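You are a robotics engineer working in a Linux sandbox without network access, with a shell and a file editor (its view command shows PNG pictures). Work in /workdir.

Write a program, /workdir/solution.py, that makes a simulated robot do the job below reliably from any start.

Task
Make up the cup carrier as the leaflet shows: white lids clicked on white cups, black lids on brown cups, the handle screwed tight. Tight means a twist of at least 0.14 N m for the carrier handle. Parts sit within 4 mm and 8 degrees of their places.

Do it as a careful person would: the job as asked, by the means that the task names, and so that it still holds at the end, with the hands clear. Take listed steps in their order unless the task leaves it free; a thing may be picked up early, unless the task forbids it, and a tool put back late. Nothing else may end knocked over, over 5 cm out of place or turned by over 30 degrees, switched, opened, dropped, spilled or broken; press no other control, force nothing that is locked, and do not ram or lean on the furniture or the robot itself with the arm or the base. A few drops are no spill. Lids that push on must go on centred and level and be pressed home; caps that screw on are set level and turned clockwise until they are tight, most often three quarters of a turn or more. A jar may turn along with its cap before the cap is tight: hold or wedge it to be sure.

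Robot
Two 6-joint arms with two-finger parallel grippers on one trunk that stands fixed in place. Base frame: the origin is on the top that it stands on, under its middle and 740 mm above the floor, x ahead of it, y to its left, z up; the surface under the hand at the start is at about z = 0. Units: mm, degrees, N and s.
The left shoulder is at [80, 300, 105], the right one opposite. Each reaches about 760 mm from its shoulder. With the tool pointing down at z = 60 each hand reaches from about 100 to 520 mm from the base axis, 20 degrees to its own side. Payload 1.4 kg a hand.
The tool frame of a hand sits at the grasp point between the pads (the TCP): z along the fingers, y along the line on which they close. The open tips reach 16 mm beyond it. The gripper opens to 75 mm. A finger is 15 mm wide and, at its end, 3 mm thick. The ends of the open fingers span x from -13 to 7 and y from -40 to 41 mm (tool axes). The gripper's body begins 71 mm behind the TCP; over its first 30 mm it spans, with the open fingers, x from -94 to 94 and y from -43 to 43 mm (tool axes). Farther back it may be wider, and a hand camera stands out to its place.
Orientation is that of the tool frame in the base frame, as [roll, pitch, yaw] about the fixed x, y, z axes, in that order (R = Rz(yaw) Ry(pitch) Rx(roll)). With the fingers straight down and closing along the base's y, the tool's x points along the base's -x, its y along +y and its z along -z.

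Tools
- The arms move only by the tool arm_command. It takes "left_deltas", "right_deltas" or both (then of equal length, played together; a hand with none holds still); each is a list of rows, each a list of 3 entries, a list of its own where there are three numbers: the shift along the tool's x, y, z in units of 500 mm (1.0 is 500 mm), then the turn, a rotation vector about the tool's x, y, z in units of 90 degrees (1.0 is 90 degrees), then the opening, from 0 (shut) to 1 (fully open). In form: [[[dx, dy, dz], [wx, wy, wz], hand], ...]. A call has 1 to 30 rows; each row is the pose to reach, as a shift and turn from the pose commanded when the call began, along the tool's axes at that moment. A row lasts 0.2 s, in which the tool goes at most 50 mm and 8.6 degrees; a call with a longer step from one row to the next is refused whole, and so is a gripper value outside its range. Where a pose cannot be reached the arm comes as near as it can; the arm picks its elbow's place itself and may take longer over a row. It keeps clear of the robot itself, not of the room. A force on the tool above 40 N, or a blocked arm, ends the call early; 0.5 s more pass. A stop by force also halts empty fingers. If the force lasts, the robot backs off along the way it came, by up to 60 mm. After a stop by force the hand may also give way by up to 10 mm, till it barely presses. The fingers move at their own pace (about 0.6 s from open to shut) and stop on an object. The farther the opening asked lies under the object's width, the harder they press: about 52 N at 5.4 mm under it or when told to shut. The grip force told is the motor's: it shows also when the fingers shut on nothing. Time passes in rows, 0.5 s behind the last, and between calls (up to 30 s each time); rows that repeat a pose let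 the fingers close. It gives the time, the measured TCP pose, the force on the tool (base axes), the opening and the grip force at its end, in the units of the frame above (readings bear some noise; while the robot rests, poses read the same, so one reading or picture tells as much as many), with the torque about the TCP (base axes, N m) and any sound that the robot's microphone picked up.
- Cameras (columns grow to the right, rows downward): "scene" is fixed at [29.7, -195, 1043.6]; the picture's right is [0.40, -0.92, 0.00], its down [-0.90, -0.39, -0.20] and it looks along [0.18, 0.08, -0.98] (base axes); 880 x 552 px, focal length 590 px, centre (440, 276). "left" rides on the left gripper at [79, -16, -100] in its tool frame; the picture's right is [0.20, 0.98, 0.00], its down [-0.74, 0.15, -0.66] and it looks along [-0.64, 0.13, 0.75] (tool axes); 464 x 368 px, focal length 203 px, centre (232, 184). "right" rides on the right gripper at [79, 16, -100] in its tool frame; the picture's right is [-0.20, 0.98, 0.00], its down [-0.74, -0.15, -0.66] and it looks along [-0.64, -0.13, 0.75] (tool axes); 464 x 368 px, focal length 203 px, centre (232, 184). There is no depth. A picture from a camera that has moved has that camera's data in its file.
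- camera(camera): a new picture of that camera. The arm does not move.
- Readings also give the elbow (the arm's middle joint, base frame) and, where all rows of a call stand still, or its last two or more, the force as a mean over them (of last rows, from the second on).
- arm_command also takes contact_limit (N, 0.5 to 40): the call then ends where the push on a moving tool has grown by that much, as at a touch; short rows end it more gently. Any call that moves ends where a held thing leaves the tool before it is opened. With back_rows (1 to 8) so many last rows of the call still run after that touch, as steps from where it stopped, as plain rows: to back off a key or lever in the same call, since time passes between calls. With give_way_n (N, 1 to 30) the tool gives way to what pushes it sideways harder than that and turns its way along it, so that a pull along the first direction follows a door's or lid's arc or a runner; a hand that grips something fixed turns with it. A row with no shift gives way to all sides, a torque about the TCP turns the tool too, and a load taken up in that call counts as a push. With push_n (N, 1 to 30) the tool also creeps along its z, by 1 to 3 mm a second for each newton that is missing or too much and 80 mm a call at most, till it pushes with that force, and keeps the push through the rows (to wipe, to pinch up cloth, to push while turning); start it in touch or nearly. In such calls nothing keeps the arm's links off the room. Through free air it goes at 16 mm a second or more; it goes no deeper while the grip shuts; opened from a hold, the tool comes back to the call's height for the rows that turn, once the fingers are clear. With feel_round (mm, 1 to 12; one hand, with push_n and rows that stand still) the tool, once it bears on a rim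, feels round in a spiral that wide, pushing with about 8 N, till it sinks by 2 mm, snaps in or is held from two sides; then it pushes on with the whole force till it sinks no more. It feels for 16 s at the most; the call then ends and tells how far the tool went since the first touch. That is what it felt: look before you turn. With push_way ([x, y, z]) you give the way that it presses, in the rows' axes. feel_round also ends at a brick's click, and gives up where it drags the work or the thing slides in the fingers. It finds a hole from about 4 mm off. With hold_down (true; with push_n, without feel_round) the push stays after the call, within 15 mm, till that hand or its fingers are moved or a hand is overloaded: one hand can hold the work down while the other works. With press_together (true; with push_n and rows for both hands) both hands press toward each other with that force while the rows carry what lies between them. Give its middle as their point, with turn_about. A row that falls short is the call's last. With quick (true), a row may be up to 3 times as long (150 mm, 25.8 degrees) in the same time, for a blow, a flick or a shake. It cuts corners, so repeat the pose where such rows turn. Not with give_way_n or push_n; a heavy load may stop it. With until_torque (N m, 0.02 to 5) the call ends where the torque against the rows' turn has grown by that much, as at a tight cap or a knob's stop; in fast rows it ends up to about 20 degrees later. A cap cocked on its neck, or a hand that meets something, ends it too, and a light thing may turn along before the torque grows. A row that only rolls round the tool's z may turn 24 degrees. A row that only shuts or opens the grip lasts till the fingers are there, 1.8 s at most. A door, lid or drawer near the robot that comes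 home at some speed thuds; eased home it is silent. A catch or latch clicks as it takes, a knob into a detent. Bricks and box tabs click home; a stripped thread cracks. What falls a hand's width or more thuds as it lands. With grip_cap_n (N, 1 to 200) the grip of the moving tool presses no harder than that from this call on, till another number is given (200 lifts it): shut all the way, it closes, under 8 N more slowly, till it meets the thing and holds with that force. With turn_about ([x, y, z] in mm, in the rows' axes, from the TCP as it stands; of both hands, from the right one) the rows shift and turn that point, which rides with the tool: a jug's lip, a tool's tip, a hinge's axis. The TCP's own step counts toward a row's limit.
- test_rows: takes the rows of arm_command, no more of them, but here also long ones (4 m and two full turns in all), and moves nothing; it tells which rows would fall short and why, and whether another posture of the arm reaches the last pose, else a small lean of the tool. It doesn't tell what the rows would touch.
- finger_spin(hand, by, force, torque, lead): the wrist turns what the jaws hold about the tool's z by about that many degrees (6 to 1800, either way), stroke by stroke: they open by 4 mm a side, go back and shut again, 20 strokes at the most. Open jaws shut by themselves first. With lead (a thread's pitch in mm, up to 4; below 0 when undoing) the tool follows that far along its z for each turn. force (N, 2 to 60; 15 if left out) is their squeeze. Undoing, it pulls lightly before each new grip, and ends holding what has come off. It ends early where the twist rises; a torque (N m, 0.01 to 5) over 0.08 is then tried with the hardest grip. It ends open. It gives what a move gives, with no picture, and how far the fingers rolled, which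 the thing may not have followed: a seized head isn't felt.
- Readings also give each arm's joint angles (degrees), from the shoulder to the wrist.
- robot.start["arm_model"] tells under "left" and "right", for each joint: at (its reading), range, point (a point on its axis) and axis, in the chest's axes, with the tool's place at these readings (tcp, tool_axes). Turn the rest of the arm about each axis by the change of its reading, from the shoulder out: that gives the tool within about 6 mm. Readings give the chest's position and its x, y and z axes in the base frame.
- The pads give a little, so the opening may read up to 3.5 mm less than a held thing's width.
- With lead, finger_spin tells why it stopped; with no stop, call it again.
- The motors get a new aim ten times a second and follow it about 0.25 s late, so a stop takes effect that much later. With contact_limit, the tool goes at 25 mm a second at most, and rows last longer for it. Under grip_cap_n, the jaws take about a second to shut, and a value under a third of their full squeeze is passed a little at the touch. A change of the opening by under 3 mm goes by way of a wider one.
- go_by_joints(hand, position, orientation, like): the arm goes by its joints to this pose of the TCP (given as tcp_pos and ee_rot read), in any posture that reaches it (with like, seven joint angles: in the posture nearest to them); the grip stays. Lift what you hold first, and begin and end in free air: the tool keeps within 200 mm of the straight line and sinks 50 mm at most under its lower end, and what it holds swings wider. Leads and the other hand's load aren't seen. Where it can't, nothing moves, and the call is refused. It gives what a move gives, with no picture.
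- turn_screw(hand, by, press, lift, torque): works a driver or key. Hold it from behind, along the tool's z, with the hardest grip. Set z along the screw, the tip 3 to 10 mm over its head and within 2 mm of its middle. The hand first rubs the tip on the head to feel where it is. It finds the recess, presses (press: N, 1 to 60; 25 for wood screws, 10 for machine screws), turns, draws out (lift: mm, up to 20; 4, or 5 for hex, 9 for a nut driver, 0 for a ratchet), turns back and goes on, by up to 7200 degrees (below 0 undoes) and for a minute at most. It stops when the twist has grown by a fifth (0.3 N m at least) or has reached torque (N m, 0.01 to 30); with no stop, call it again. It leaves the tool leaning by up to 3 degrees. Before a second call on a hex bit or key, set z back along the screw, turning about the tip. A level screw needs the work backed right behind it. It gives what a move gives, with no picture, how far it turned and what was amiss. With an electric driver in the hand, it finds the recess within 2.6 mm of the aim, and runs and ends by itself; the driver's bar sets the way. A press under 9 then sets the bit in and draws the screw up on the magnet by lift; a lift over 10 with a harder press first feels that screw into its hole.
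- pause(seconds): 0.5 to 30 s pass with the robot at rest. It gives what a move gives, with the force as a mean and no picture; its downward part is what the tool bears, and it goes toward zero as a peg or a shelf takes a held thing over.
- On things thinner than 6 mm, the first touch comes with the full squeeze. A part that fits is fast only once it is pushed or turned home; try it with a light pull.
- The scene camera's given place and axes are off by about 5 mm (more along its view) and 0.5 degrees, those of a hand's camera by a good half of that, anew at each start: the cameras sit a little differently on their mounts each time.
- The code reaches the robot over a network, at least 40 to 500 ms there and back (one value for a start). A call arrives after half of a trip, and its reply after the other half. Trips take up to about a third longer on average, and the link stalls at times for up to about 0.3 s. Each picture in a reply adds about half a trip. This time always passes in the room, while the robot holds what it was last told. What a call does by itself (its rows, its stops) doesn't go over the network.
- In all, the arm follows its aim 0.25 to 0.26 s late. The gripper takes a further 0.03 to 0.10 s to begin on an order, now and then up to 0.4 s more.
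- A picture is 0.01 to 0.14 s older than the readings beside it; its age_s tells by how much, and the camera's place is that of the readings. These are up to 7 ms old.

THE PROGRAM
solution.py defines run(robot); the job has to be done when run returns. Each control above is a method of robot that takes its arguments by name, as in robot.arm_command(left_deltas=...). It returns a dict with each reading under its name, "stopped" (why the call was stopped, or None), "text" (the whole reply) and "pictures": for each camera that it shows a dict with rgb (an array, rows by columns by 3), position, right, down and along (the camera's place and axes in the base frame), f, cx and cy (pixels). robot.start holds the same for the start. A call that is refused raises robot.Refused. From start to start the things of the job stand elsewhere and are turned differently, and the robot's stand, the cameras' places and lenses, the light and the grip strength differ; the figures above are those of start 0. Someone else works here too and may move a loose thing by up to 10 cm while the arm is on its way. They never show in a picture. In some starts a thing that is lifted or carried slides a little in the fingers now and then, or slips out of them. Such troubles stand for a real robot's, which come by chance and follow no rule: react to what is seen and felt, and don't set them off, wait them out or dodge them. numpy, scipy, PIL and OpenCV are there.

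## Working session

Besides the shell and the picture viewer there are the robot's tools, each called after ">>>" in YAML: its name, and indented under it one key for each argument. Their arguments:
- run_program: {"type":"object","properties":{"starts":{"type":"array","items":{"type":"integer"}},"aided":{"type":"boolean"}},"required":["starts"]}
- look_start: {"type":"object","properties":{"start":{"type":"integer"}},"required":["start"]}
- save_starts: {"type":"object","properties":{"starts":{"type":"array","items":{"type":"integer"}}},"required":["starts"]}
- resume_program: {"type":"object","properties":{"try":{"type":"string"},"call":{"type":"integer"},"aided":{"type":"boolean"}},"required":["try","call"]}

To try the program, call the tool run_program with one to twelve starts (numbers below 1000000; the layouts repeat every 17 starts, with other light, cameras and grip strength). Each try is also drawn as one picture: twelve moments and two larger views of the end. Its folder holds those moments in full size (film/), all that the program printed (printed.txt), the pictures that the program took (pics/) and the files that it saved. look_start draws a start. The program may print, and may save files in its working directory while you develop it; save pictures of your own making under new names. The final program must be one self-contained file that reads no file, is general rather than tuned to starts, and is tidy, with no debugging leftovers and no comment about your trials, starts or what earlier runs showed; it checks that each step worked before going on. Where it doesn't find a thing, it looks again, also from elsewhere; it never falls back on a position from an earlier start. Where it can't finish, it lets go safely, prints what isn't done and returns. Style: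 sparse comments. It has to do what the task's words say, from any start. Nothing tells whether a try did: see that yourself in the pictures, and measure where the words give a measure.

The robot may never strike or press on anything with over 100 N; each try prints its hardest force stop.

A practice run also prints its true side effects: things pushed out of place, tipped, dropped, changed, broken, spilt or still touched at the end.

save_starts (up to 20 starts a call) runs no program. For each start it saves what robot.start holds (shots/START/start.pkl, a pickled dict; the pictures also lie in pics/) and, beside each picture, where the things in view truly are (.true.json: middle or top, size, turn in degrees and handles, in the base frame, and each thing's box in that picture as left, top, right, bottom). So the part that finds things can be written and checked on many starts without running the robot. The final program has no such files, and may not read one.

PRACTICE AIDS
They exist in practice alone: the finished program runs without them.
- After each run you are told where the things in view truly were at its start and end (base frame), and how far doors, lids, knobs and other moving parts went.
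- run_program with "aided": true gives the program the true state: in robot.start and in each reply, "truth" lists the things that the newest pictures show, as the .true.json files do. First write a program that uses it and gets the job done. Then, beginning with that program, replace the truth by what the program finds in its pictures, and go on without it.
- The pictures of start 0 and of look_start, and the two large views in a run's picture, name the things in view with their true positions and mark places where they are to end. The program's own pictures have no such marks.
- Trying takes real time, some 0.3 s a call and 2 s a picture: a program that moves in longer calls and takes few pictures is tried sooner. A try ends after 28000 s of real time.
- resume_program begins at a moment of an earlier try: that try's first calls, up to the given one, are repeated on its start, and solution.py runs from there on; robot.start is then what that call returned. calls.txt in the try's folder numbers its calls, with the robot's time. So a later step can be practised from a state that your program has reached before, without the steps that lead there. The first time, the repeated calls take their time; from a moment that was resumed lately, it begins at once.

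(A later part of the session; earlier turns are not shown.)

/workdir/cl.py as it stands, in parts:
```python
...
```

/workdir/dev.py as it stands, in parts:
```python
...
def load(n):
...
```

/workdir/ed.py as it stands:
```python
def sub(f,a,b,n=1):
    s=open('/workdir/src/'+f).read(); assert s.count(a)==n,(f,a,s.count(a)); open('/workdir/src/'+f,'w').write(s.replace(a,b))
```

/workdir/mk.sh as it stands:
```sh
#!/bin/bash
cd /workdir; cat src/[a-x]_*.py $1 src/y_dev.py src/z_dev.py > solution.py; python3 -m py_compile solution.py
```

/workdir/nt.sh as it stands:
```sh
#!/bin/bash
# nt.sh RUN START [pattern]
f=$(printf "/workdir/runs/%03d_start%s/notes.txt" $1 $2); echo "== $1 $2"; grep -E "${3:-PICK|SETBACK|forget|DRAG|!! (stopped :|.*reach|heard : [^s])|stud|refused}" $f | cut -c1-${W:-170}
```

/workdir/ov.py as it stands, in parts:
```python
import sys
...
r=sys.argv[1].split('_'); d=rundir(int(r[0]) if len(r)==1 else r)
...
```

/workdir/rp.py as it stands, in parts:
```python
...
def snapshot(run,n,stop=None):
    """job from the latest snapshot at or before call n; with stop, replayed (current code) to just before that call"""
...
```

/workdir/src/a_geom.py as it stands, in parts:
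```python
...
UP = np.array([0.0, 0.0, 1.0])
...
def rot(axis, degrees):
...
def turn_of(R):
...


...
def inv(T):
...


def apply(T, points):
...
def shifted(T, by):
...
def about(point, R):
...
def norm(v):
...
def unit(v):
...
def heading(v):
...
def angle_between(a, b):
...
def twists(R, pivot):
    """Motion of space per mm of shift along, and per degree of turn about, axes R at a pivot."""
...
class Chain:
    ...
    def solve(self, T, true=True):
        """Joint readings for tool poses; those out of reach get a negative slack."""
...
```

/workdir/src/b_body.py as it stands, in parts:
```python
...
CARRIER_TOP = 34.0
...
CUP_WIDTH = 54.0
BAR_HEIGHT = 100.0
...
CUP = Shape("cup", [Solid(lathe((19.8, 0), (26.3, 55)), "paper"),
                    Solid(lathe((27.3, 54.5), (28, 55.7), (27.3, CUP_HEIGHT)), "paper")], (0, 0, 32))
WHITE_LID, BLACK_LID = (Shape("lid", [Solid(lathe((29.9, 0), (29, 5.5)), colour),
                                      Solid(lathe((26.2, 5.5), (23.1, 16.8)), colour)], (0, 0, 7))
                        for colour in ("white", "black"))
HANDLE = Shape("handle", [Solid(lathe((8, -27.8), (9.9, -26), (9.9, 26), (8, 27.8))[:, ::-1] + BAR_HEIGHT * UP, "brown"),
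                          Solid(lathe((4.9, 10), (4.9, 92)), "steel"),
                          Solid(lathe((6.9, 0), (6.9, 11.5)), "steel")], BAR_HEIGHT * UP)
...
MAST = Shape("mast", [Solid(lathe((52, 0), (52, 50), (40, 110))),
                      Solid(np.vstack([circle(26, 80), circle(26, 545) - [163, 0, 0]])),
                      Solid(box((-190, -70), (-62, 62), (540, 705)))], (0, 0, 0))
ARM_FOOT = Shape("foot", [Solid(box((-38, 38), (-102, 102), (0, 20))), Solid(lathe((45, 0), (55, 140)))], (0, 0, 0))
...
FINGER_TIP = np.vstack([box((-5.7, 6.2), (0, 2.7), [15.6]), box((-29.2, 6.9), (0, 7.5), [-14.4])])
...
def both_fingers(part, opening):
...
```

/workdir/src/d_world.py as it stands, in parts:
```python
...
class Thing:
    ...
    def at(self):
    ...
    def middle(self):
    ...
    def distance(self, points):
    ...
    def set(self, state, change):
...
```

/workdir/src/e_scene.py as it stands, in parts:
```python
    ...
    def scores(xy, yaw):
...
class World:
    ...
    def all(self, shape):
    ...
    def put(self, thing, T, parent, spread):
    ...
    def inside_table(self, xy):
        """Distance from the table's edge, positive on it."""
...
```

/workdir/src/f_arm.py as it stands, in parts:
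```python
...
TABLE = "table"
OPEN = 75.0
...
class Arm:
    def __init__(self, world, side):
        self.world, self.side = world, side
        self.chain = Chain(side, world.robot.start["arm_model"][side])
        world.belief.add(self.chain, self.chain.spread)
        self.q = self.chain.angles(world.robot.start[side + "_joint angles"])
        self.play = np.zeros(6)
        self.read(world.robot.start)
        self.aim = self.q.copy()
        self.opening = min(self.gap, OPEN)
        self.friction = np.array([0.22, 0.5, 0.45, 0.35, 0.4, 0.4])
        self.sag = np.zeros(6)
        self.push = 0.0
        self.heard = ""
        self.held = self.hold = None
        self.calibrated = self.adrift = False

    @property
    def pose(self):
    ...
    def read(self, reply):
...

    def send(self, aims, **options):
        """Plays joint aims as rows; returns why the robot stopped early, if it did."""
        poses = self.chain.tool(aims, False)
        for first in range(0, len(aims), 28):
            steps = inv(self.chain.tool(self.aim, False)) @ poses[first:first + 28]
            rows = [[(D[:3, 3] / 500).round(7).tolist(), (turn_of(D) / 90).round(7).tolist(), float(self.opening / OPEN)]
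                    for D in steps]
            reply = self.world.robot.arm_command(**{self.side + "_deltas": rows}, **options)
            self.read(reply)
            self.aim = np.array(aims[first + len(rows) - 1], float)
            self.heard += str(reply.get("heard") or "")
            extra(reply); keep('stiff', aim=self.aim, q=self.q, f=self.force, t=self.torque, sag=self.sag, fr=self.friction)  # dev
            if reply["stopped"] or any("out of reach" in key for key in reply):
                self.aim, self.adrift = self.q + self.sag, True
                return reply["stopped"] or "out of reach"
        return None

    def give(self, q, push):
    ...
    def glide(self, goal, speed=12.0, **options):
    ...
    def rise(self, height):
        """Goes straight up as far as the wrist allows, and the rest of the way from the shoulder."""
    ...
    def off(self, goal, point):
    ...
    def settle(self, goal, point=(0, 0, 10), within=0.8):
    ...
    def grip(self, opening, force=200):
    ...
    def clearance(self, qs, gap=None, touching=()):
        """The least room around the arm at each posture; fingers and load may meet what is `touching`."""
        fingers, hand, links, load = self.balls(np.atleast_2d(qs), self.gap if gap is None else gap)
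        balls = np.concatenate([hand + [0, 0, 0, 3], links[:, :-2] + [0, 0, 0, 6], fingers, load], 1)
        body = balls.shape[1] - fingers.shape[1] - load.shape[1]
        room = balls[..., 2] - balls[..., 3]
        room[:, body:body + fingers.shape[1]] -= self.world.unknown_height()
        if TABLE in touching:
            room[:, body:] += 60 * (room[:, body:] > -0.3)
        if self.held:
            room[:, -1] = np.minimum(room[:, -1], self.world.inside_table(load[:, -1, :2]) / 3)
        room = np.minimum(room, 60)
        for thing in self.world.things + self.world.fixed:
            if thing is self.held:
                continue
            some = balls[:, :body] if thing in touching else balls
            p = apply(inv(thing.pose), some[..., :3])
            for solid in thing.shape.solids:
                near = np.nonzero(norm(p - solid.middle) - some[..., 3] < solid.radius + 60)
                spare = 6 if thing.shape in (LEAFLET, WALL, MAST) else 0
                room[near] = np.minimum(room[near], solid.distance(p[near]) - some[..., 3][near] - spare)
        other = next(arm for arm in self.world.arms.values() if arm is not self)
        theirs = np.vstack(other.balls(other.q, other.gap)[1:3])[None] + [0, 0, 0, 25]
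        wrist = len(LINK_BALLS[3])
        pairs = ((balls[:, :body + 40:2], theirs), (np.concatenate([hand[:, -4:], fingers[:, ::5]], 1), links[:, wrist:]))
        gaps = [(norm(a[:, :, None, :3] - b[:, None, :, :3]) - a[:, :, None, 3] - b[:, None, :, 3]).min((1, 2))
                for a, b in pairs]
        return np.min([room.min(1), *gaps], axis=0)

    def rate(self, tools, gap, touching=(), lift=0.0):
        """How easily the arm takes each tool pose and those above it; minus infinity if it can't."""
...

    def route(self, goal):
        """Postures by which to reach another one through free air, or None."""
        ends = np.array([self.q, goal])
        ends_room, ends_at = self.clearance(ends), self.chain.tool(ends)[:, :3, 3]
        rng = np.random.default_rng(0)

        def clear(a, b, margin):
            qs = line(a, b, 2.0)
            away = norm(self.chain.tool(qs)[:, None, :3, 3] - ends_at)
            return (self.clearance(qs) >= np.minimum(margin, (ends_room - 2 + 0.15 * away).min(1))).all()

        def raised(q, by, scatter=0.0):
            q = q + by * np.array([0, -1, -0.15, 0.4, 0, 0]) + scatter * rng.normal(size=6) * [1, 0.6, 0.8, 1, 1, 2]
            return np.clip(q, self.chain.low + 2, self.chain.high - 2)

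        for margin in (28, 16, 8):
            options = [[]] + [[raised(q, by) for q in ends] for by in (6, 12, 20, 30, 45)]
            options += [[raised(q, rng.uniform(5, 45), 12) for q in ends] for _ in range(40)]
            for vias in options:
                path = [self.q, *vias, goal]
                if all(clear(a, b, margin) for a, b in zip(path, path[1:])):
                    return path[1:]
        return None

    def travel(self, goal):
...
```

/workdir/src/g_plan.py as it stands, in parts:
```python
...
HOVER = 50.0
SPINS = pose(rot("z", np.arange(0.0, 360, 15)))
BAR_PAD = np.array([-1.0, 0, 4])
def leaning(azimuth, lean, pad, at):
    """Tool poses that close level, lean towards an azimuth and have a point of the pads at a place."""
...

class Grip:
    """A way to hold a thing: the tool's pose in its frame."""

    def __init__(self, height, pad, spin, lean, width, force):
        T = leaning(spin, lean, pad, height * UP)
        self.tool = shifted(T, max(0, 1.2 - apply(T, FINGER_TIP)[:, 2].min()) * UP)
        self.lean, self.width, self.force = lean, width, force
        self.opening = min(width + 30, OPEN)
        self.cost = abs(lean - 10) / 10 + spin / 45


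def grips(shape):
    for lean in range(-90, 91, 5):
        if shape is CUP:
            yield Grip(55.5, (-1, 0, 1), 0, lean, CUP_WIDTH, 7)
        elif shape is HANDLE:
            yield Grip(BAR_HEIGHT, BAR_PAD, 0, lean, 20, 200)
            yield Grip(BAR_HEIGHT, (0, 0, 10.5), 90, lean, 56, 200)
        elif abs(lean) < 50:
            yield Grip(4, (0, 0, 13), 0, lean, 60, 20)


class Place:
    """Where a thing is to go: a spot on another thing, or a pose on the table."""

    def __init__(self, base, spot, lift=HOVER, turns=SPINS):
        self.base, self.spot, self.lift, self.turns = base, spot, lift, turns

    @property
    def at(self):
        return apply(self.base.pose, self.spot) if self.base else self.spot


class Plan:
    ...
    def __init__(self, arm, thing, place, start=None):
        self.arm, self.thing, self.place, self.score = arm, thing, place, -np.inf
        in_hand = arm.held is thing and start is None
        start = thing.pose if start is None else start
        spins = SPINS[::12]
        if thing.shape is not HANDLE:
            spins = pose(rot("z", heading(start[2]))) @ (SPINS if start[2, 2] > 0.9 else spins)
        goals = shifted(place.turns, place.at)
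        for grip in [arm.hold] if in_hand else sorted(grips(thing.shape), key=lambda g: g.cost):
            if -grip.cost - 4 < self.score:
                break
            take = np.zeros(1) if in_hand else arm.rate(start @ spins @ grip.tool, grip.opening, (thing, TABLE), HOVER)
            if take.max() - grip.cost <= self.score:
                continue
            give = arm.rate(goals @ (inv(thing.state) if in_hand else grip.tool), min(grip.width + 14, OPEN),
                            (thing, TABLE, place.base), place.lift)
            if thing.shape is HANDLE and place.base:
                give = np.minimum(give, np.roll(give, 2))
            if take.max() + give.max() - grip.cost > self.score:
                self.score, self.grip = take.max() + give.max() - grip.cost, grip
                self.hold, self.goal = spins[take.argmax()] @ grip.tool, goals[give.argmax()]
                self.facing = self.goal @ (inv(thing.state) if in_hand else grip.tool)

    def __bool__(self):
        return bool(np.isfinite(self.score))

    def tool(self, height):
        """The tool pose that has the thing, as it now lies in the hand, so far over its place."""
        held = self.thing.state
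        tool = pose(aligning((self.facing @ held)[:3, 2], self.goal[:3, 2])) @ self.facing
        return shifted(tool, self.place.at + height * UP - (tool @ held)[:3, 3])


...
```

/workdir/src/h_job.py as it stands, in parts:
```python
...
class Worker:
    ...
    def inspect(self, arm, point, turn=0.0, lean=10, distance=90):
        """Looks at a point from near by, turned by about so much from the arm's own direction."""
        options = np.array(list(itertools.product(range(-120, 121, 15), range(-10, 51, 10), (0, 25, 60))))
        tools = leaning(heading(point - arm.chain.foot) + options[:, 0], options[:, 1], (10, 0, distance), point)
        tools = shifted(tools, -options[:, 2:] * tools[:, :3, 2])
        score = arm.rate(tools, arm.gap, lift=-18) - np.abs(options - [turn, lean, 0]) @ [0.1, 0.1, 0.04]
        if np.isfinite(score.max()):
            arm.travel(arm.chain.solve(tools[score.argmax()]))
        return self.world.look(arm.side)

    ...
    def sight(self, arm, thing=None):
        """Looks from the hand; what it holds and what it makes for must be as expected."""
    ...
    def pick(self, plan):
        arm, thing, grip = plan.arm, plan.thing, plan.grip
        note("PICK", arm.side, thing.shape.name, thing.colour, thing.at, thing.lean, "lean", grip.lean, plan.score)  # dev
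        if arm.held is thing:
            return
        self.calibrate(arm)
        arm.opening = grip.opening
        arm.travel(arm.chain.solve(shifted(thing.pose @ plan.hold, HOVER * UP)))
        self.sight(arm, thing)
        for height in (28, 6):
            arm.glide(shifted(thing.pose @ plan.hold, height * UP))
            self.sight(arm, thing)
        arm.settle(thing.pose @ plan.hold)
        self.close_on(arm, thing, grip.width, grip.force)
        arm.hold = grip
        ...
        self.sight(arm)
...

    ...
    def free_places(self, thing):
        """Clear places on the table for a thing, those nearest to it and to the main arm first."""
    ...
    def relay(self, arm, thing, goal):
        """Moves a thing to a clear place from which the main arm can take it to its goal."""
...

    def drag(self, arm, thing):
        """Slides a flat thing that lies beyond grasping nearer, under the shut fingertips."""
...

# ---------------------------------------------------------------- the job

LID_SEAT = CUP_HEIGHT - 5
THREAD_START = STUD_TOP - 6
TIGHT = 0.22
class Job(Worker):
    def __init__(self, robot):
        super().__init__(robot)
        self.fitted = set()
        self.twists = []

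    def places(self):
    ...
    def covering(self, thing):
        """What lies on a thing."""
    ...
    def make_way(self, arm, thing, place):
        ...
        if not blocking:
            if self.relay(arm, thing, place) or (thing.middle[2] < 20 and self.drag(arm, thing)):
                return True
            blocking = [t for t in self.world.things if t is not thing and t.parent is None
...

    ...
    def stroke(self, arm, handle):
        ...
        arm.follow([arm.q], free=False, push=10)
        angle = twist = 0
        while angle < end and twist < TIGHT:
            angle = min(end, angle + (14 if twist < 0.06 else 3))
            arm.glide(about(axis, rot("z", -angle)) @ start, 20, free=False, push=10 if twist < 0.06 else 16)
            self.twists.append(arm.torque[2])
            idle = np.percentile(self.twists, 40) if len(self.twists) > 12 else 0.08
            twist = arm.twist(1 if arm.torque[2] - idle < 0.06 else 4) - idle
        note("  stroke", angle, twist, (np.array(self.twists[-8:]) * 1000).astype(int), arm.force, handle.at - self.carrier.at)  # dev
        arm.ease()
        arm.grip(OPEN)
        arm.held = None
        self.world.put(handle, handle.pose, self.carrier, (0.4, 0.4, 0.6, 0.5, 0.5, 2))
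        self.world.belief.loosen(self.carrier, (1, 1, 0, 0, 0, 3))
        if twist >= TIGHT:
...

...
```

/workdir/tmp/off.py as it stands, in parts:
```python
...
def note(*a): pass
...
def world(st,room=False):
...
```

```bash
cd /workdir; python3 - <<'E'
from ed import sub
sub('f_arm.py','''        self.held = self.hold = None
''','''        self.held = self.hold = None
        self.barred = []
''')
sub('f_arm.py','''    def send(self, aims, **options):
        """Plays joint aims as rows; returns why the robot stopped early, if it did."""
        poses = self.chain.tool(aims, False)
        for first in range(0, len(aims), 28):
            steps = inv(self.chain.tool(self.aim, False)) @ poses[first:first + 28]
            rows = [[(D[:3, 3] / 500).round(7).tolist(), (turn_of(D) / 90).round(7).tolist(), float(self.opening / OPEN)]
                    for D in steps]
            reply = self.world.robot.arm_command(**{self.side + "_deltas": rows}, **options)
            self.read(reply)
            self.aim = np.array(aims[first + len(rows) - 1], float)
''','''    def rows(self, aims):
        steps = inv(self.chain.tool(self.aim, False)) @ self.chain.tool(aims, False)
        return {self.side + "_deltas": [[(D[:3, 3] / 500).round(7).tolist(), (turn_of(D) / 90).round(7).tolist(),
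                                         float(self.opening / OPEN)] for D in steps]}

    def allowed(self, tool):
        """Whether the robot will go to a pose that is close to its own body."""
        if min(norm((tool[:3, 3] - t.at)[:2]) for t in self.world.fixed if t.shape in (MAST, ARM_FOOT)) > 240:
            return True
        rows = self.rows(np.linspace(self.aim, self.chain.solve(shifted(tool, -6 * UP)), 8)[1:])
        try:
            return "no clear posture" not in self.world.robot.test_rows(**rows)["text"]
        except self.world.robot.Refused:
            return True

    def send(self, aims, **options):
        """Plays joint aims as rows; returns why the robot stopped early, if it did."""
        for first in range(0, len(aims), 28):
            some = np.array(aims[first:first + 28], float)
            reply = self.world.robot.arm_command(**self.rows(some), **options)
            self.read(reply)
            self.aim = some[-1]
''')
sub('f_arm.py','''                self.aim, self.adrift = self.q + self.sag, True
''','''                self.aim, self.adrift = self.q + self.sag, True
                if not reply["stopped"]:
                    self.barred.append(self.q + np.clip(some[-1] - self.q, -4, 4))
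''')
sub('f_arm.py','''        return np.min([room.min(1), *gaps], axis=0)
''','''        gaps += [3 * norm((np.atleast_2d(qs) - q) * [1, 1, 1, 1, 1, 0.3]) - 20 for q in self.barred]
        return np.min([room.min(1), *gaps], axis=0)
''')
sub('f_arm.py','''    def route(self, goal):''','''    def choose(self, tools, scores):
        """The index of the best of these poses that the robot allows; those that it doesn't are struck off."""
        while np.isfinite(scores.max()) and not self.allowed(tools[scores.argmax()]):
            scores[scores.argmax()] = -np.inf
        return scores.argmax()

    def route(self, goal):''')
s=open('src/g_plan.py').read()
a=s.index('class Grip:'); b=s.index('class Place:')
s=s[:a]+'''class Grip:
    """A way to hold a thing: the tool's pose in its frame."""

    def __init__(self, tool, width, force, cost):
        self.tool = shifted(tool, max(0, 1.2 - apply(tool, FINGER_TIP)[:, 2].min()) * UP)
        self.width, self.force, self.cost = width, force, cost
        self.opening = min(width + 30, OPEN)


def grips(shape):
    for lean in range(-90, 91, 5):
        cost = abs(lean - 10) / 10
        if shape is CUP:
            yield Grip(leaning(0, lean, (-1, 0, 2), 55.5 * UP), CUP_WIDTH, 7, cost)
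        elif shape is HANDLE:
            yield Grip(leaning(0, lean, BAR_PAD, HANDLE.middle), 20, 200, cost)
            yield Grip(leaning(90, lean, (0, 0, 10.5), HANDLE.middle), 56, 200, cost + 2)
            if -30 <= lean <= 50:
                # These only serve to shift a handle that is lying down: by its stem, or by one end of its bar.
                for side in (1, -1):
                    yield Grip(about(60 * UP, rot("x", 90)) @ leaning(90 * side, lean, (0, 0, 13), (0, 2, 60)), 10, 200, cost + 9)
                    yield Grip(about(HANDLE.middle, rot("x", 90)) @ leaning(90 - 90 * side, lean, (0, 0, 11), (-19 * side, 0, BAR_HEIGHT)),
                               20, 200, cost + 9)
        elif abs(lean) < 50:
            yield Grip(leaning(0, lean, (0, 0, 13), 4 * UP), 60, 20, cost)


'''+s[b:]
a=s.index('            take = np.zeros(1)'); b=s.index('    def __bool__')
s=s[:a]+'''            takes, gives = start @ spins @ grip.tool, goals @ (inv(thing.state) if in_hand else grip.tool)
            take = np.zeros(1) if in_hand else arm.rate(takes, grip.opening, (thing, TABLE), HOVER)
            if take.max() - grip.cost <= self.score:
                continue
            give = arm.rate(gives, min(grip.width + 14, OPEN), (thing, TABLE, place.base), place.lift)
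            if thing.shape is HANDLE and place.base:
                give = np.minimum(give, np.roll(give, 2))
            if take.max() + give.max() - grip.cost <= self.score:
                continue
            i, j = 0 if in_hand else arm.choose(takes, take), arm.choose(gives, give)
            if take[i] + give[j] - grip.cost > self.score:
                self.score, self.grip = take[i] + give[j] - grip.cost, grip
                self.hold, self.goal, self.facing = spins[i] @ grip.tool, goals[j], gives[j]

'''+s[b:]
open('src/g_plan.py','w').write(s)
sub('g_plan.py','''        """The tool pose that has the thing, as it now lies in the hand, so far over its place."""
''','''        """The tool pose that has the thing, as it now lies in the hand, so far over its place, and the fingertips clear."""
''')
sub('g_plan.py','''        return shifted(tool, self.place.at + height * UP - (tool @ held)[:3, 3])
''','''        tool = shifted(tool, self.place.at + height * UP - (tool @ held)[:3, 3])
        tips = apply(tool, np.vstack(both_fingers(FINGER_TIP, self.arm.gap)))[:, 2].min()
        return shifted(tool, max(0, (CARRIER_TOP + 5 if self.place.base else 0) - tips) * UP)
''')
sub('g_plan.py','(0, 0, 13), (0, 2, 60)), 10','(0, 0, 13), 61 * UP), 10')
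sub('h_job.py','"lean", grip.lean, plan.score)','"w", grip.width, "lean", angle_between((thing.pose @ plan.hold)[:3, 2], -UP), plan.score)')
sub('h_job.py','''        if np.isfinite(score.max()):
            arm.travel(arm.chain.solve(tools[score.argmax()]))
''','''        best = arm.choose(tools, score)
        if np.isfinite(score[best]):
            arm.travel(arm.chain.solve(tools[best]))
''')
s=open('src/h_job.py').read()
a=s.index('    def drag('); b=s.index('\n\n# ---------------------------------------------------------------- the job')
s=s[:a]+'''    def drag(self, arm, lid):
        """Draws a lid that lies beyond grasping nearer, with the shut fingertips hooked over its far edge."""
        points = apply(lid.pose, lid.shape.points[::4])
        others = [t for t in self.world.things + self.world.fixed if t is not lid]
        out = (lid.middle - arm.chain.foot) * [1, 1, 0]
        leans, rolls = np.array(list(itertools.product(range(40, 80, 3), range(-105, 106, 15)))).T
        R = rot("z", heading(out)) @ rot("y", 180 - leans) @ rot("z", rolls)
        tips = np.vstack(both_fingers(FINGER_TIP[:4], 0)) @ np.swapaxes(R, 1, 2)
        on_top = pose(R, np.r_[lid.middle[:2], points[:, 2].max()] - tips[range(len(R)), tips[..., 2].argmin(1)])
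        ways = [-length * rot("z", side) @ unit(out) for length in (40, 60, 80) for side in range(-60, 61, 15)]
        for hook, way in itertools.product((31, 26, 0) if lid.lean < 90 else [0], sorted(ways, key=lambda w: norm(out + w))):
            swept = np.vstack([points + share * way for share in (0.25, 0.5, 0.75, 1, 1.25)])
            if min(t.distance(swept).min() for t in others) < 12 or self.world.inside_table(swept[:, :2]).min() < 0:
                continue
            tools = shifted(on_top, -hook * unit(way))
            score = sum(arm.rate(shifted(tools, share * way), 0, (lid,), 30) for share in (0, 1)) - leans / 3
            if np.isfinite(score.max()):
                touch = shifted(tools[score.argmax()], -lid.at)
                note("DRAG", lid.at, way, hook, leans[score.argmax()], rolls[score.argmax()])  # dev
                arm.grip(0, 15)
                arm.travel(arm.chain.solve(shifted(touch, lid.at + 30 * UP)))
                for height in (12, 4):
                    self.sight(arm, lid)
                    arm.settle(shifted(touch, lid.at + height * UP), within=1.5)
                for share in (0, 1):
                    arm.glide(shifted(touch, lid.at - 2 * UP + share * way), 5, free=False, push=1.5)
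                self.world.put(lid, shifted(lid.pose, way), None, (12, 12, 0.15, 0.15, 0.15, 10))
                arm.rise(40)
                arm.grip(OPEN)
                self.sight(arm, lid)
                note("  dragged to", lid.at)  # dev
                return True
        return False
'''+s[b:]
open('src/h_job.py','w').write(s)
sub('h_job.py','''            if self.relay(arm, thing, place) or (thing.middle[2] < 20 and self.drag(arm, thing)):
''','''            far_lid = thing.shape.name == "lid" and norm(thing.at - arm.chain.foot) > 560
            if self.relay(arm, thing, place) or (far_lid and self.drag(arm, thing)):
''')
sub('h_job.py','''        angle = twist = 0
        while angle < end and twist < TIGHT:
            angle = min(end, angle + (14 if twist < 0.06 else 3))
            arm.glide(about(axis, rot("z", -angle)) @ start, 20, free=False, push=10 if twist < 0.06 else 16)
            self.twists.append(arm.torque[2])
            idle = np.percentile(self.twists, 40) if len(self.twists) > 12 else 0.08
            twist = arm.twist(1 if arm.torque[2] - idle < 0.06 else 4) - idle
''','''        angle = twist = 0
        while angle < end and twist < TIGHT:
            snug = twist > 0.06 or (self.snug and angle < 15)
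            angle = min(end, angle + (3 if snug else 14))
            arm.glide(about(axis, rot("z", -angle)) @ start, 20, free=False, push=16 if snug else 10)
            self.twists.append(arm.torque[2])
            idle = np.percentile(self.twists, 40) if len(self.twists) > 12 else 0.08
            twist = arm.twist(1 if arm.torque[2] - idle < 0.06 else 4) - idle
        self.snug = twist > 0.05
''')
sub('h_job.py','''        self.fitted = set()
''','''        self.fitted = set()
        self.snug = False
''')
sub('h_job.py','''        self.world.put(handle, handle.pose, self.carrier, (0.4, 0.4, 0.6, 0.5, 0.5, 2))
''','''        upright = pose(rot("z", heading(handle.pose[:, 0])), axis + (THREAD_START - 1.5) * UP)
        self.world.put(handle, upright, self.carrier, (0.3, 0.3, 1.2, 0.5, 0.5, 6))
''')
E
./mk.sh; cat tmp/off.py | head -40
```

```text
import glob,json,time
for f in sorted(glob.glob('src/[a-x]_*.py'))+['src/y_dev.py']: exec(compile(open(f).read(),f,'exec'))
exec(open('dev.py').read());SAVE=False
def note(*a): pass
class Fake:
    def camera(s,camera): return {'pictures':{camera:s.start['pictures'][camera]}}
def truths(st):
    out={}
    for f in glob.glob(f'shots/{st}/pics/*.true.json'):
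        j=json.load(open(f));j=j if isinstance(j,list) else next(v for v in j.values() if isinstance(v,list))
        for t in j: out[t['name'],tuple(t['centre'])]=t
    return list(out.values())
def world(st,room=False):
    r=Fake();r.start=pickle.load(open(f'shots/{st}/start.pkl','rb'));job=Job(r);w=job.world;w.unknown_height=0
    cache=f'tmp/room{st}.pkl'
    if room or not os.path.exists(cache):
        w.find_room(w.picture('scene'));pickle.dump((w.table,[t.state for t in w.fixed[3:]]),open(cache,'wb'))
    else:
        w.table,Ts=pickle.load(open(cache,'rb'));w.fixed+=[Thing(LEAFLET,Ts[0]),Thing(WALL,Ts[1])]
    for t in truths(st):
        sh={'cup carrier':CARRIER,'tasting cup':CUP,'sip lid':WHITE_LID,'carrier handle':HANDLE,'peg block':BLOCK}.get(t['name'])
        if t['name']=='leaflet': w.lf=t
        if sh and not t.get('tilt'): w.add(sh,pose(rot('z',t.get('yaw',0) or 0),[*t['centre'][:2],0]))
    job.main,job.helper=sorted(w.arms.values(),key=lambda a:norm(a.chain.foot-job.carrier.at)) if w.all(CARRIER) else (w.arms['right'],w.arms['left'])
    return job
def top(w,qs=None,k=.3):
    im=np.full((int(1000*k),int(1500*k),3),255,np.uint8);px=lambda p:np.c_[(750-p[:,1])*k,(850-p[:,0])*k].round().astype(np.int32)
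    cv2.polylines(im,[px(w.table.points[w.table.vertices])],True,(0,160,0))
    for t in w.things+w.fixed:
        for s in t.shape.solids: cv2.polylines(im,[cv2.convexHull(px(apply(t.pose,s.points)))],True,(200,120,0) if t.shape is CUP else (0,0,0))
    for a in w.arms.values():
        for part,c in zip(a.balls((qs or {}).get(a.side,a.q),a.gap),((255,0,0),(0,0,255),(170,170,170))):
            for b in part: cv2.circle(im,tuple(map(int,px(b[None])[0])),int(b[3]*k),c)
    return im
if __name__=='__main__':
    ims=[]
    for st in range(17):
        job=world(st);w=job.world;L=w.fixed[3]
        W=w.fixed[4];a=job.helper;print(st,round(heading(W.pose[:,0])),round(norm(W.at)),a.clearance(a.q).round(0),a.clearance(REST).round(0),end=' ')
        for a in w.arms.values(): a.q=REST.copy()
```

>>> run_program:
  starts: [4,5,6,7,11,13]
  aided: true

```text
start 4: the program ran to its end; ended at 501 s after 232 calls; force stops 0; side effects: none; picture: runs/017_start4/film.png
truly, at the start (base frame, mm): cup carrier middle [340.0, -162.0, 24.0], turned -144.0 degrees; tasting cup middle [228.0, -320.0, 29.0], turned 11.0 degrees; tasting cup middle [294.0, 67.0, 29.0], turned -9.0 degrees; tasting cup middle [210.0, 117.0, 29.0], turned 95.0 degrees; tasting cup middle [133.0, -99.0, 29.0], turned -81.0 degrees; sip lid middle [473.0, -248.0, 9.0], turned -162.0 degrees; sip lid middle [754.0, -467.0, 9.0], turned -129.0 degrees; sip lid middle [525.0, -396.0, 9.0], turned 168.0 degrees; sip lid middle [281.0, -396.0, 9.0], turned 154.0 degrees; carrier handle middle [696.0, -303.0, 55.0], turned -58.0 degrees; peg block middle [662.0, -327.0, 13.0], turned -37.0 degrees; leaflet middle [523.0, 57.0, 133.0], turned -45.0 degrees
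truly, at the end (base frame, mm): cup carrier middle [340.0, -162.0, 24.0], turned -144.0 degrees; tasting cup middle [331.0, -219.0, 35.0], turned 87.0 degrees; tasting cup middle [398.0, -171.0, 35.0], turned -81.0 degrees; tasting cup middle [210.0, 117.0, 29.0], turned 95.0 degrees; tasting cup middle [350.0, -104.0, 35.0], turned -106.0 degrees; sip lid middle [473.0, -248.0, 9.0], turned -162.0 degrees; sip lid middle [754.0, -467.0, 9.0], turned -129.0 degrees; sip lid middle [525.0, -396.0, 9.0], turned 168.0 degrees; sip lid middle [281.0, -396.0, 9.0], turned 154.0 degrees; carrier handle middle [696.0, -303.0, 55.0], turned -58.0 degrees; leaflet middle [523.0, 57.0, 133.0], turned -45.0 degrees
Looking again: a cup is missing
Looking again: a cup is missing
Looking again: a cup is missing
Looking again: a cup is missing
Looking again: a cup is missing
Looking again: a cup is missing
Looking again: a cup is missing
Not done: ['cup', 'lid', 'lid', 'lid', 'lid', 'handle']
cpu 35

start 5: the program ran to its end; ended at 962 s after 538 calls; force stops 0; side effects: none; picture: runs/017_start5/film.png
truly, at the start (base frame, mm): cup carrier middle [299.0, -285.0, 24.0], turned 55.0 degrees; tasting cup middle [313.0, -71.0, 29.0], turned 162.0 degrees; tasting cup middle [305.0, 171.0, 29.0], turned -104.0 degrees; tasting cup middle [456.0, -182.0, 29.0], turned -97.0 degrees; tasting cup middle [225.0, -123.0, 29.0], turned 24.0 degrees; sip lid middle [603.0, -264.0, 9.0], turned -73.0 degrees; sip lid middle [421.0, -421.0, 9.0], turned -158.0 degrees; sip lid middle [528.0, -368.0, 9.0], turned -43.0 degrees; sip lid middle [638.0, -534.0, 9.0], turned -18.0 degrees; carrier handle middle [603.0, -328.0, 55.0], turned -32.0 degrees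; peg block middle [619.0, -428.0, 13.0], turned -45.0 degrees; leaflet middle [599.0, 9.0, 133.0], turned -38.0 degrees
truly, at the end (base frame, mm): cup carrier middle [301.0, -284.0, 24.0], turned 53.0 degrees; tasting cup middle [293.0, -226.0, 35.0], turned 135.0 degrees; tasting cup middle [244.0, -291.0, 35.0], turned -133.0 degrees; tasting cup middle [309.0, -341.0, 35.0], turned -141.0 degrees; tasting cup middle [358.0, -276.0, 35.0], turned -43.0 degrees; sip lid middle [309.0, -341.0, 67.0], turned -68.0 degrees; sip lid middle [358.0, -276.0, 67.0], turned -157.0 degrees; sip lid middle [293.0, -226.0, 67.0], turned -68.0 degrees; sip lid middle [244.0, -291.0, 67.0], turned 41.0 degrees; carrier handle middle [301.0, -284.0, 94.0], turned 12.0 degrees; peg block middle [619.0, -428.0, 13.0], turned -45.0 degrees
Not done: []
cpu 46

start 6: the program ran to its end; ended at 1016 s after 409 calls; force stops 0; side effects: none; picture: runs/017_start6/film.png
truly, at the start (base frame, mm): cup carrier middle [283.0, -290.0, 24.0], turned 79.0 degrees; tasting cup middle [351.0, -100.0, 29.0], turned -27.0 degrees; tasting cup middle [235.0, -12.0, 29.0], turned -173.0 degrees; tasting cup middle [221.0, -126.0, 29.0], turned -40.0 degrees; tasting cup middle [127.0, 35.0, 29.0], turned 170.0 degrees; sip lid middle [436.0, -155.0, 9.0], turned 172.0 degrees; sip lid middle [491.0, -243.0, 9.0], turned 62.0 degrees; sip lid middle [548.0, -501.0, 9.0], turned 44.0 degrees; sip lid middle [443.0, -416.0, 9.0], turned 141.0 degrees; carrier handle middle [579.0, -567.0, 9.0], turned -9.0 degrees; peg block middle [619.0, -428.0, 13.0], turned -45.0 degrees; leaflet middle [539.0, 70.0, 133.0], turned -51.0 degrees
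truly, at the end (base frame, mm): cup carrier middle [283.0, -290.0, 24.0], turned 79.0 degrees; tasting cup middle [316.0, -338.0, 35.0], turned -72.0 degrees; tasting cup middle [332.0, -259.0, 35.0], turned 170.0 degrees; tasting cup middle [251.0, -243.0, 35.0], turned -114.0 degrees; tasting cup middle [235.0, -322.0, 35.0], turned 54.0 degrees; sip lid middle [251.0, -243.0, 67.0], turned -154.0 degrees; sip lid middle [235.0, -322.0, 67.0], turned 107.0 degrees; sip lid middle [316.0, -338.0, 67.0], turned 79.0 degrees; sip lid middle [332.0, -259.0, 67.0], turned 160.0 degrees; carrier handle middle [579.0, -567.0, 9.0], turned -9.0 degrees; leaflet middle [539.0, 70.0, 133.0], turned -51.0 degrees
Looking again: there is no way to take the lid
Looking again: there is no way to take the handle
Looking again: there is no way to take the handle
Looking again: there is no way to take the handle
Looking again: there is no way to take the handle
Looking again: there is no way to take the handle
Looking again: there is no way to take the handle
Not done: ['handle']
cpu 309

start 7: the program ran to its end; ended at 921 s after 685 calls; force stops 0; side effects: none; picture: runs/017_start7/film.png
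truly, at the start (base frame, mm): cup carrier middle [383.0, 150.0, 24.0], turned 86.0 degrees; tasting cup middle [152.0, 169.0, 29.0], turned 31.0 degrees; tasting cup middle [530.0, 250.0, 29.0], turned -40.0 degrees; tasting cup middle [695.0, 264.0, 29.0], turned -98.0 degrees; tasting cup middle [373.0, 399.0, 29.0], turned 163.0 degrees; sip lid middle [31.0, 136.0, 9.0], turned 133.0 degrees; sip lid middle [243.0, 34.0, 9.0], turned -170.0 degrees; sip lid middle [53.0, -130.0, 9.0], turned -177.0 degrees; sip lid middle [232.0, -104.0, 9.0], turned -54.0 degrees; carrier handle middle [142.0, -20.0, 55.0], turned 24.0 degrees; leaflet middle [535.0, -65.0, 133.0], turned -132.0 degrees; peg block middle [113.0, -50.0, 13.0], turned -119.0 degrees
truly, at the end (base frame, mm): cup carrier middle [329.0, 231.0, 24.0], turned 83.0 degrees; tasting cup middle [294.0, 277.0, 35.0], turned 37.0 degrees; tasting cup middle [365.0, 185.0, 35.0], turned -34.0 degrees; tasting cup middle [375.0, 267.0, 35.0], turned 172.0 degrees; sip lid middle [365.0, 185.0, 67.0], turned 159.0 degrees; sip lid middle [375.0, 267.0, 67.0], turned -95.0 degrees; sip lid middle [294.0, 277.0, 67.0], turned -113.0 degrees; sip lid middle [284.0, 195.0, 67.0], turned -7.0 degrees; carrier handle middle [329.0, 231.0, 94.0], turned 91.0 degrees; peg block middle [113.0, -50.0, 13.0], turned -119.0 degrees; leaflet middle [535.0, -65.0, 133.0], turned -132.0 degrees
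Looking again: a carrier is not where it was
Looking again: a cup is not where it was
Not done: []
cpu 42

start 11: the program ran to its end; ended at 877 s after 381 calls; force stops 0; side effects: none; picture: runs/017_start11/film.png
truly, at the start (base frame, mm): cup carrier middle [323.0, -219.0, 24.0], turned -44.0 degrees; tasting cup middle [148.0, -188.0, 29.0], turned -177.0 degrees; tasting cup middle [428.0, -123.0, 29.0], turned 133.0 degrees; tasting cup middle [183.0, -80.0, 29.0], turned -40.0 degrees; tasting cup middle [266.0, 72.0, 29.0], turned 61.0 degrees; sip lid middle [551.0, -251.0, 9.0], turned 55.0 degrees; sip lid middle [420.0, -345.0, 9.0], turned -7.0 degrees; sip lid middle [428.0, -464.0, 9.0], turned -175.0 degrees; sip lid middle [489.0, -313.0, 9.0], turned -47.0 degrees; carrier handle middle [412.0, -356.0, 22.0], turned 9.0 degrees; leaflet middle [586.0, -36.0, 133.0], turned -52.0 degrees
truly, at the end (base frame, mm): cup carrier middle [250.0, -266.0, 24.0], turned -44.0 degrees; tasting cup middle [309.0, -264.0, 35.0], turned 61.0 degrees; tasting cup middle [250.0, -324.0, 35.0], turned 120.0 degrees; tasting cup middle [193.0, -267.0, 35.0], turned -138.0 degrees; tasting cup middle [251.0, -208.0, 35.0], turned 3.0 degrees; sip lid middle [309.0, -264.0, 67.0], turned 16.0 degrees; sip lid middle [420.0, -345.0, 9.0], turned -7.0 degrees; sip lid middle [193.0, -267.0, 67.0], turned -116.0 degrees; sip lid middle [251.0, -208.0, 67.0], turned -65.0 degrees; carrier handle middle [412.0, -356.0, 22.0], turned 9.0 degrees
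Looking again: a carrier is not where it was
Looking again: a cup is not where it was
Looking again: there is no way to take the lid
Looking again: there is no way to take the lid
Looking again: there is no way to take the lid
Looking again: there is no way to take the lid
Looking again: there is no way to take the lid
Not done: ['lid', 'handle']
cpu 293

start 13: the program ran to its end; ended at 533 s after 284 calls; force stops 0; side effects: none; picture: runs/017_start13/film.png
truly, at the start (base frame, mm): cup carrier middle [308.0, -259.0, 24.0], turned -18.0 degrees; tasting cup middle [164.0, -94.0, 29.0], turned -164.0 degrees; tasting cup middle [222.0, 5.0, 29.0], turned -48.0 degrees; tasting cup middle [270.0, 107.0, 29.0], turned 70.0 degrees; tasting cup middle [151.0, 94.0, 29.0], turned 136.0 degrees; sip lid middle [452.0, -102.0, 9.0], turned -17.0 degrees; sip lid middle [529.0, -165.0, 9.0], turned -12.0 degrees; sip lid middle [588.0, -296.0, 9.0], turned 158.0 degrees; sip lid middle [534.0, -455.0, 9.0], turned -127.0 degrees; carrier handle middle [695.0, -419.0, 55.0], turned -55.0 degrees; leaflet middle [533.0, 94.0, 133.0], turned -52.0 degrees; peg block middle [619.0, -428.0, 13.0], turned -45.0 degrees
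truly, at the end (base frame, mm): cup carrier middle [308.0, -259.0, 24.0], turned -18.0 degrees; tasting cup middle [256.0, -285.0, 35.0], turned 113.0 degrees; tasting cup middle [1.0, -154.0, 23.0], turned -137.0 degrees; tasting cup middle [360.0, -232.0, 35.0], turned 9.0 degrees; tasting cup middle [282.0, -208.0, 35.0], turned 73.0 degrees; sip lid middle [452.0, -102.0, 9.0], turned -17.0 degrees; sip lid middle [529.0, -165.0, 9.0], turned -12.0 degrees; sip lid middle [588.0, -296.0, 9.0], turned 158.0 degrees; sip lid middle [534.0, -455.0, 9.0], turned -127.0 degrees; carrier handle middle [695.0, -419.0, 55.0], turned -55.0 degrees; leaflet middle [533.0, 94.0, 133.0], turned -52.0 degrees
Looking again: a cup is not where it was
Looking again: the right arm stopped: stopped in row 9 (right hand): the held thing left the tool; the commanded pose is now the measured one
Looking again: the right arm stopped: stopped in row 9 (right hand): the held thing left the tool; the commanded pose is now the measured one
Looking again: there is no way to take the cup
Looking again: there is no way to take the cup
Looking again: there is no way to take the cup
Looking again: there is no way to take the cup
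Not done: ['cup', 'lid', 'lid', 'lid', 'lid', 'handle']
cpu 76
```

```bash
cd /workdir; W=130 ./nt.sh 17 4 "found.*cup|PICK|forget"; W=130 ./nt.sh 17 13; ./nt.sh 17 13 "found" | tail -3;  W=130 ./nt.sh 17 7 "SETB|forget|carrier"; W=130 ./nt.sh 17 11 "SETB|forget|carrier";W=130 ./nt.sh 17 6 "SETB|forget|found.*(lid|handle)', ?[0-9]+, [0-9.]+\), |PICK.*lid"; python3 cl.py 17_13 0 300 | grep -B3 "held thing" | cut -c1-80
```

```text
== 17 4
[23]   found [('cup', 0, 0.93), ('cup', 180, 0.48)] [ 225.5 -316.3   32. ]
[23]   found [('cup', 0, 0.93), ('lid', 0, 0.59)] [131.  -97.6  32. ]
[23]   found [('cup', 0, 0.89), ('cup', 180, 0.46)] [206.7 123.7  32. ]
[23]   found [('cup', 0, 0.66), ('cup', 82, 0.41)] [292.3  72.5  32. ]
[23]   found [('block', 0, 0.73), ('cup', 82, 0.38)] [ 660.6 -322.6   10. ]
[28] PICK right cup white [130. -96.   0.] 0.07 w 54.0 lean 10.07 -5.42
[73] PICK right cup white [ 225.2 -317.8    0.1] 0.1 w 54.0 lean 9.97 -6.35
[101] PICK right cup tan [290.7  70.3  -0.1] 0.03 w 54.0 lean 20.03 -8.9
== 17 13
[28] PICK right cup white [161.6 -94.9   0. ] 0.08 w 54.0 lean 10.08 -5.44
[69] PICK right cup white [268.1 106.4   0. ] 0.04 w 54.0 lean 20.04 -5.87
[110] PICK right cup tan [149.1  92.9  -0. ] 0.08 w 54.0 lean 20.02 -7.68
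[146] PICK right cup tan [219.8   4.   -0. ] 0.08 w 54.0 lean 20.02 -7.38
[148] SETBACK [('cup', 'gone', -1)]
[165]   forget cup [220.   4.  -0.]
[166] PICK right cup tan [136.2 -11.2   0. ] 0.05 w 54.0 lean 10.05 -8.26
[177]   !! stopped : stopped in row 9 (right hand): the held thing left the tool; the commanded pose is now the measured one
[177] SETBACK []
[178]   forget cup [135.4 -10.4  50.5]
[198] PICK right cup tan [130.5 -26.2   0. ] 0.04 w 54.0 lean 10.04 -8.4
[211]   !! stopped : stopped in row 9 (right hand): the held thing left the tool; the commanded pose is now the measured one
[211] SETBACK []
[212]   forget cup [130.  -24.5  48.1]
[233] SETBACK []
[250] SETBACK []
[267] SETBACK []
[284] SETBACK []
[165]   found [('cup', 0, 0.92), ('cup', 82, 0.49)] [135.1 -10.8  32. ]
[197]   found [('cup', 0, 0.95), ('cup', 180, 0.45)] [130.5 -26.4  32. ]
[231]   found [('cup', 82, 0.57), ('block', 0, 0.39)] [   1.1 -157.1   24.4]
== 17 7
[7] carrier [384.5 154.5   0. ] 85.25 0.78
[36] SETBACK [('carrier', 'missed', -3)]
[38] carrier [332.5 229.    0. ] 86.0 1.0
[104] SETBACK [('cup', 'missed', 1)]
== 17 11
[7] carrier [ 311.5 -227.5    0. ] 137.0 0.89
[40] SETBACK []
[43] carrier [ 252.5 -263.5    0. ] 137.0 0.87
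[182] SETBACK [('cup', 'missed', 1)]
[313] SETBACK []
[330] SETBACK []
[347] SETBACK []
[364] SETBACK []
[381] SETBACK []
== 17 6
[23]   found [('lid', 0, 0.84), ('lid', 180, 0.46)] [ 545.2 -498.6    7. ]
[23]   found [('lid', 0, 0.94), ('lid', 180, 0.5)] [ 441.9 -413.9    7. ]
[23]   found [('lid', 0, 0.95), ('lid', 180, 0.69)] [ 433.6 -152.6    7. ]
[23]   found [('lid', 0, 0.95), ('lid', 180, 0.6)] [ 487.5 -240.6    7. ]
[23]   found [('handle', 88, 0.81), ('block', 0, 0.4)] [ 570.7 -613.8   10.4]
[171] PICK right lid white [ 432.8 -152.     0. ] 0.14 w 60 lean 10.14 -8.16
[212] SETBACK []
[227] PICK right lid white [ 549.  -499.4    0.1] 0.24 w 60 lean 25.2 -9.66
[256] PICK right lid black [ 440.3 -412.4   -0.2] 0.08 w 60 lean 9.98 -7.32
[289] PICK right lid black [ 488.3 -239.1   -0.1] 0.07 w 60 lean 9.94 -8.72
[324] SETBACK []
[341] SETBACK []
[358] SETBACK []
[375] SETBACK []
[392] SETBACK []
[409] SETBACK []
174 r arm 2 0.0 {'grip_cap_n': 7} 268.5 [136.5, -10.8, 58.8] gap 43.9 19.8 F [-0
175 r arm 2 0.0 {} 269.4 [136.4, -10.5, 58.8] gap 45.2 9.9 F [0.08, -0.12, 0.51]
176 r arm 2 0.0 {} 270.4 [136.4, -10.5, 58.8] gap 45.2 9.7 F [-0.26, -0.31, -0.1
177 r arm 9 0.0 {} 273.4 [137.2, -11.0, 109.4] gap 31.0 0.0 F [0.3, -0.34, -0.46
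--
208 r arm 2 0.0 {'grip_cap_n': 7} 327.7 [130.7, -24.3, 61.5] gap 47.5 7.6 F [0.0
209 r arm 2 0.0 {} 329.1 [130.3, -24.1, 61.7] gap 44.9 10.7 F [-0.31, -0.17, 0.3
210 r arm 2 0.0 {} 330.1 [130.3, -24.1, 61.7] gap 44.9 10.4 F [-0.13, -0.03, -0.
211 r arm 9 0.0 {} 332.3 [131.8, -24.4, 109.9] gap 29.2 0.1 F [-0.15, -0.12, -1.
```

```bash
cd /workdir; python3 cl.py 17_13 211 216 | cut -c1-80; python3 - <<'E'
exec(open('dev.py').read())
for n,name,kw,o in load((17,13)):
    if 210<=n<=218 or 176<=n<=180:
        for t in o.get('truth') or []:
            if t['name']=='tasting cup' and t['centre'][0]<200: print(n,t['centre'],t['tilt'],t['size'])
E
K=.45 python3 ov.py 17_13 178 212 215 231
```

```text
211 r arm 9 0.0 {} 332.3 [131.8, -24.4, 109.9] gap 29.2 0.1 F [-0.15, -0.12, -1.
213 r arm 2 75.0 {'grip_cap_n': 200} 334.0 [131.3, -24.7, 109.2] gap 74.4 0.1 F 
214 r go_ 1 0  334.8 [131.1, -24.7, 109.2] gap 74.4 0.1 F [-0.6, -0.2, -0.3] -0.
215 r arm 28 75.0 {} 340.9 [174.4, -470.9, 199.3] gap 74.4 0.1 F [1.0, 0.4, -0.5
216 r arm 9 75.0 {} 343.3 [111.1, -486.2, 209.7] gap 74.4 0.1 F [0.26, 0.11, -0.
176 [139.0, -10.0, 29.0] 0 [54.0, 54.0, 57.0]
177 [133.0, -25.0, 29.0] 0 [54.0, 54.0, 57.0]
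178 [133.0, -25.0, 29.0] 0 [54.0, 54.0, 57.0]
179 [133.0, -25.0, 29.0] 0 [54.0, 54.0, 57.0]
180 [133.0, -25.0, 29.0] 0 [54.0, 54.0, 57.0]
210 [133.0, -25.0, 29.0] 0 [54.0, 54.0, 57.0]
211 [31.0, -130.0, 23.0] 83 [54.0, 54.0, 57.0]
212 [27.0, -134.0, 23.0] 83 [54.0, 54.0, 57.0]
213 [2.0, -154.0, 23.0] 83 [54.0, 54.0, 57.0]
214 [2.0, -154.0, 23.0] 83 [54.0, 54.0, 57.0]
215 [1.0, -154.0, 23.0] 83 [54.0, 54.0, 57.0]
216 [1.0, -154.0, 23.0] 83 [54.0, 54.0, 57.0]
217 [1.0, -154.0, 23.0] 83 [54.0, 54.0, 57.0]
218 [1.0, -154.0, 23.0] 83 [54.0, 54.0, 57.0]
```

View /workdir/tmp/a.png

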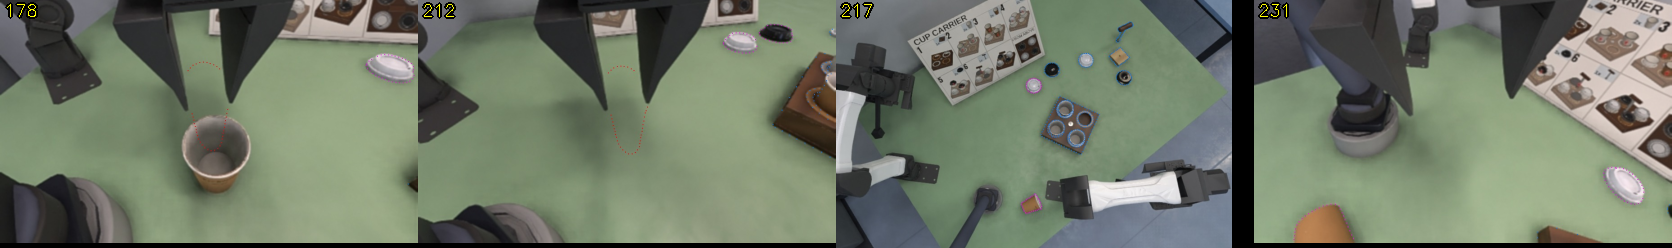

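```bash
cd /workdir; cat > tmp/t2.py <<'E'
exec(open('/workdir/rp.py').read())
Arm.allowed=lambda s,t:True
j=snapshot((17,4),999);print([(t.at,{k:round(float(v),1) for k,v in t.votes.items()}) for t in j.world.all(CUP)])
for run in ((17,11),(17,6)):
    j=snapshot(run,999); a=j.main; w=j.world; h=w.all(HANDLE)[0]
    print(h.at,h.middle,h.lean,h.pose[2,:3],[(t.at,j.covering(t)) for t in w.all(BLACK_LID)],w.searching)
    n=0
    for g in grips(HANDLE):
        T=h.pose@SPINS[::12]@g.tool;r=a.rate(T,g.opening,(h,TABLE),HOVER)
        if np.isfinite(r.max()): n+=1; print(g.width,g.cost,r,end=';') if n%4==0 else 0
    print(n,len(list(itertools.islice(j.free_places(h),40))))
j=snapshot((17,6),212); a=j.main; w=j.world
print([(t.shape.name,t.at.round(),round(t.lean)) for t in w.things],w.searching)
E
python3 tmp/t2.py;K=.45 python3 ov.py 17_4 9 19 21 23
```

```text
[(array([ 327.91, -216.13,    6.26]), {'white': 1.0, 'tan': 0.0}), (array([ 345.04, -101.68,    6.07]), {'white': 0.0, 'tan': 0.8}), (array([205.27, 120.75,  -0.13]), {'white': 3.2, 'tan': 0.0}), (array([ 394.19, -167.94,    5.46]), {'white': 0.0, 'tan': 3.3})]
[ 428.22 -407.37   14.44] [ 407.87 -309.71   21.45] 85.97736116266519 [-0.48  0.88  0.07] [(array([ 252.86, -206.41,   58.21]), []), (array([ 423.61, -342.93,   -0.11]), [<cur.Thing object at 0x7f23de32c0d0>])] False
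0 40
[ 585.09 -509.61    5.47] [ 569.94 -608.37    9.47] 87.71035563792455 [-0.    1.    0.04] [(array([ 328.97, -255.57,   58.06]), []), (array([ 232.77, -319.35,   58.05]), [])] False
3 40
[('carrier', array([ 280., -287.,    0.]), 0), ('lid', array([ 545., -497.,    0.]), 0), ('cup', array([ 327., -256.,    6.]), 1), ('lid', array([ 440., -412.,   -0.]), 0), ('cup', array([ 312., -335.,    6.]), 0), ('cup', array([ 232., -319.,    6.]), 0), ('lid', array([ 248., -240.,   58.]), 0), ('cup', array([ 248., -240.,    6.]), 0), ('lid', array([ 488., -239.,   -0.]), 0), ('handle', array([ 576., -509.,    3.]), 87), ('block', array([ 617., -424.,   -0.]), 0)] False
```

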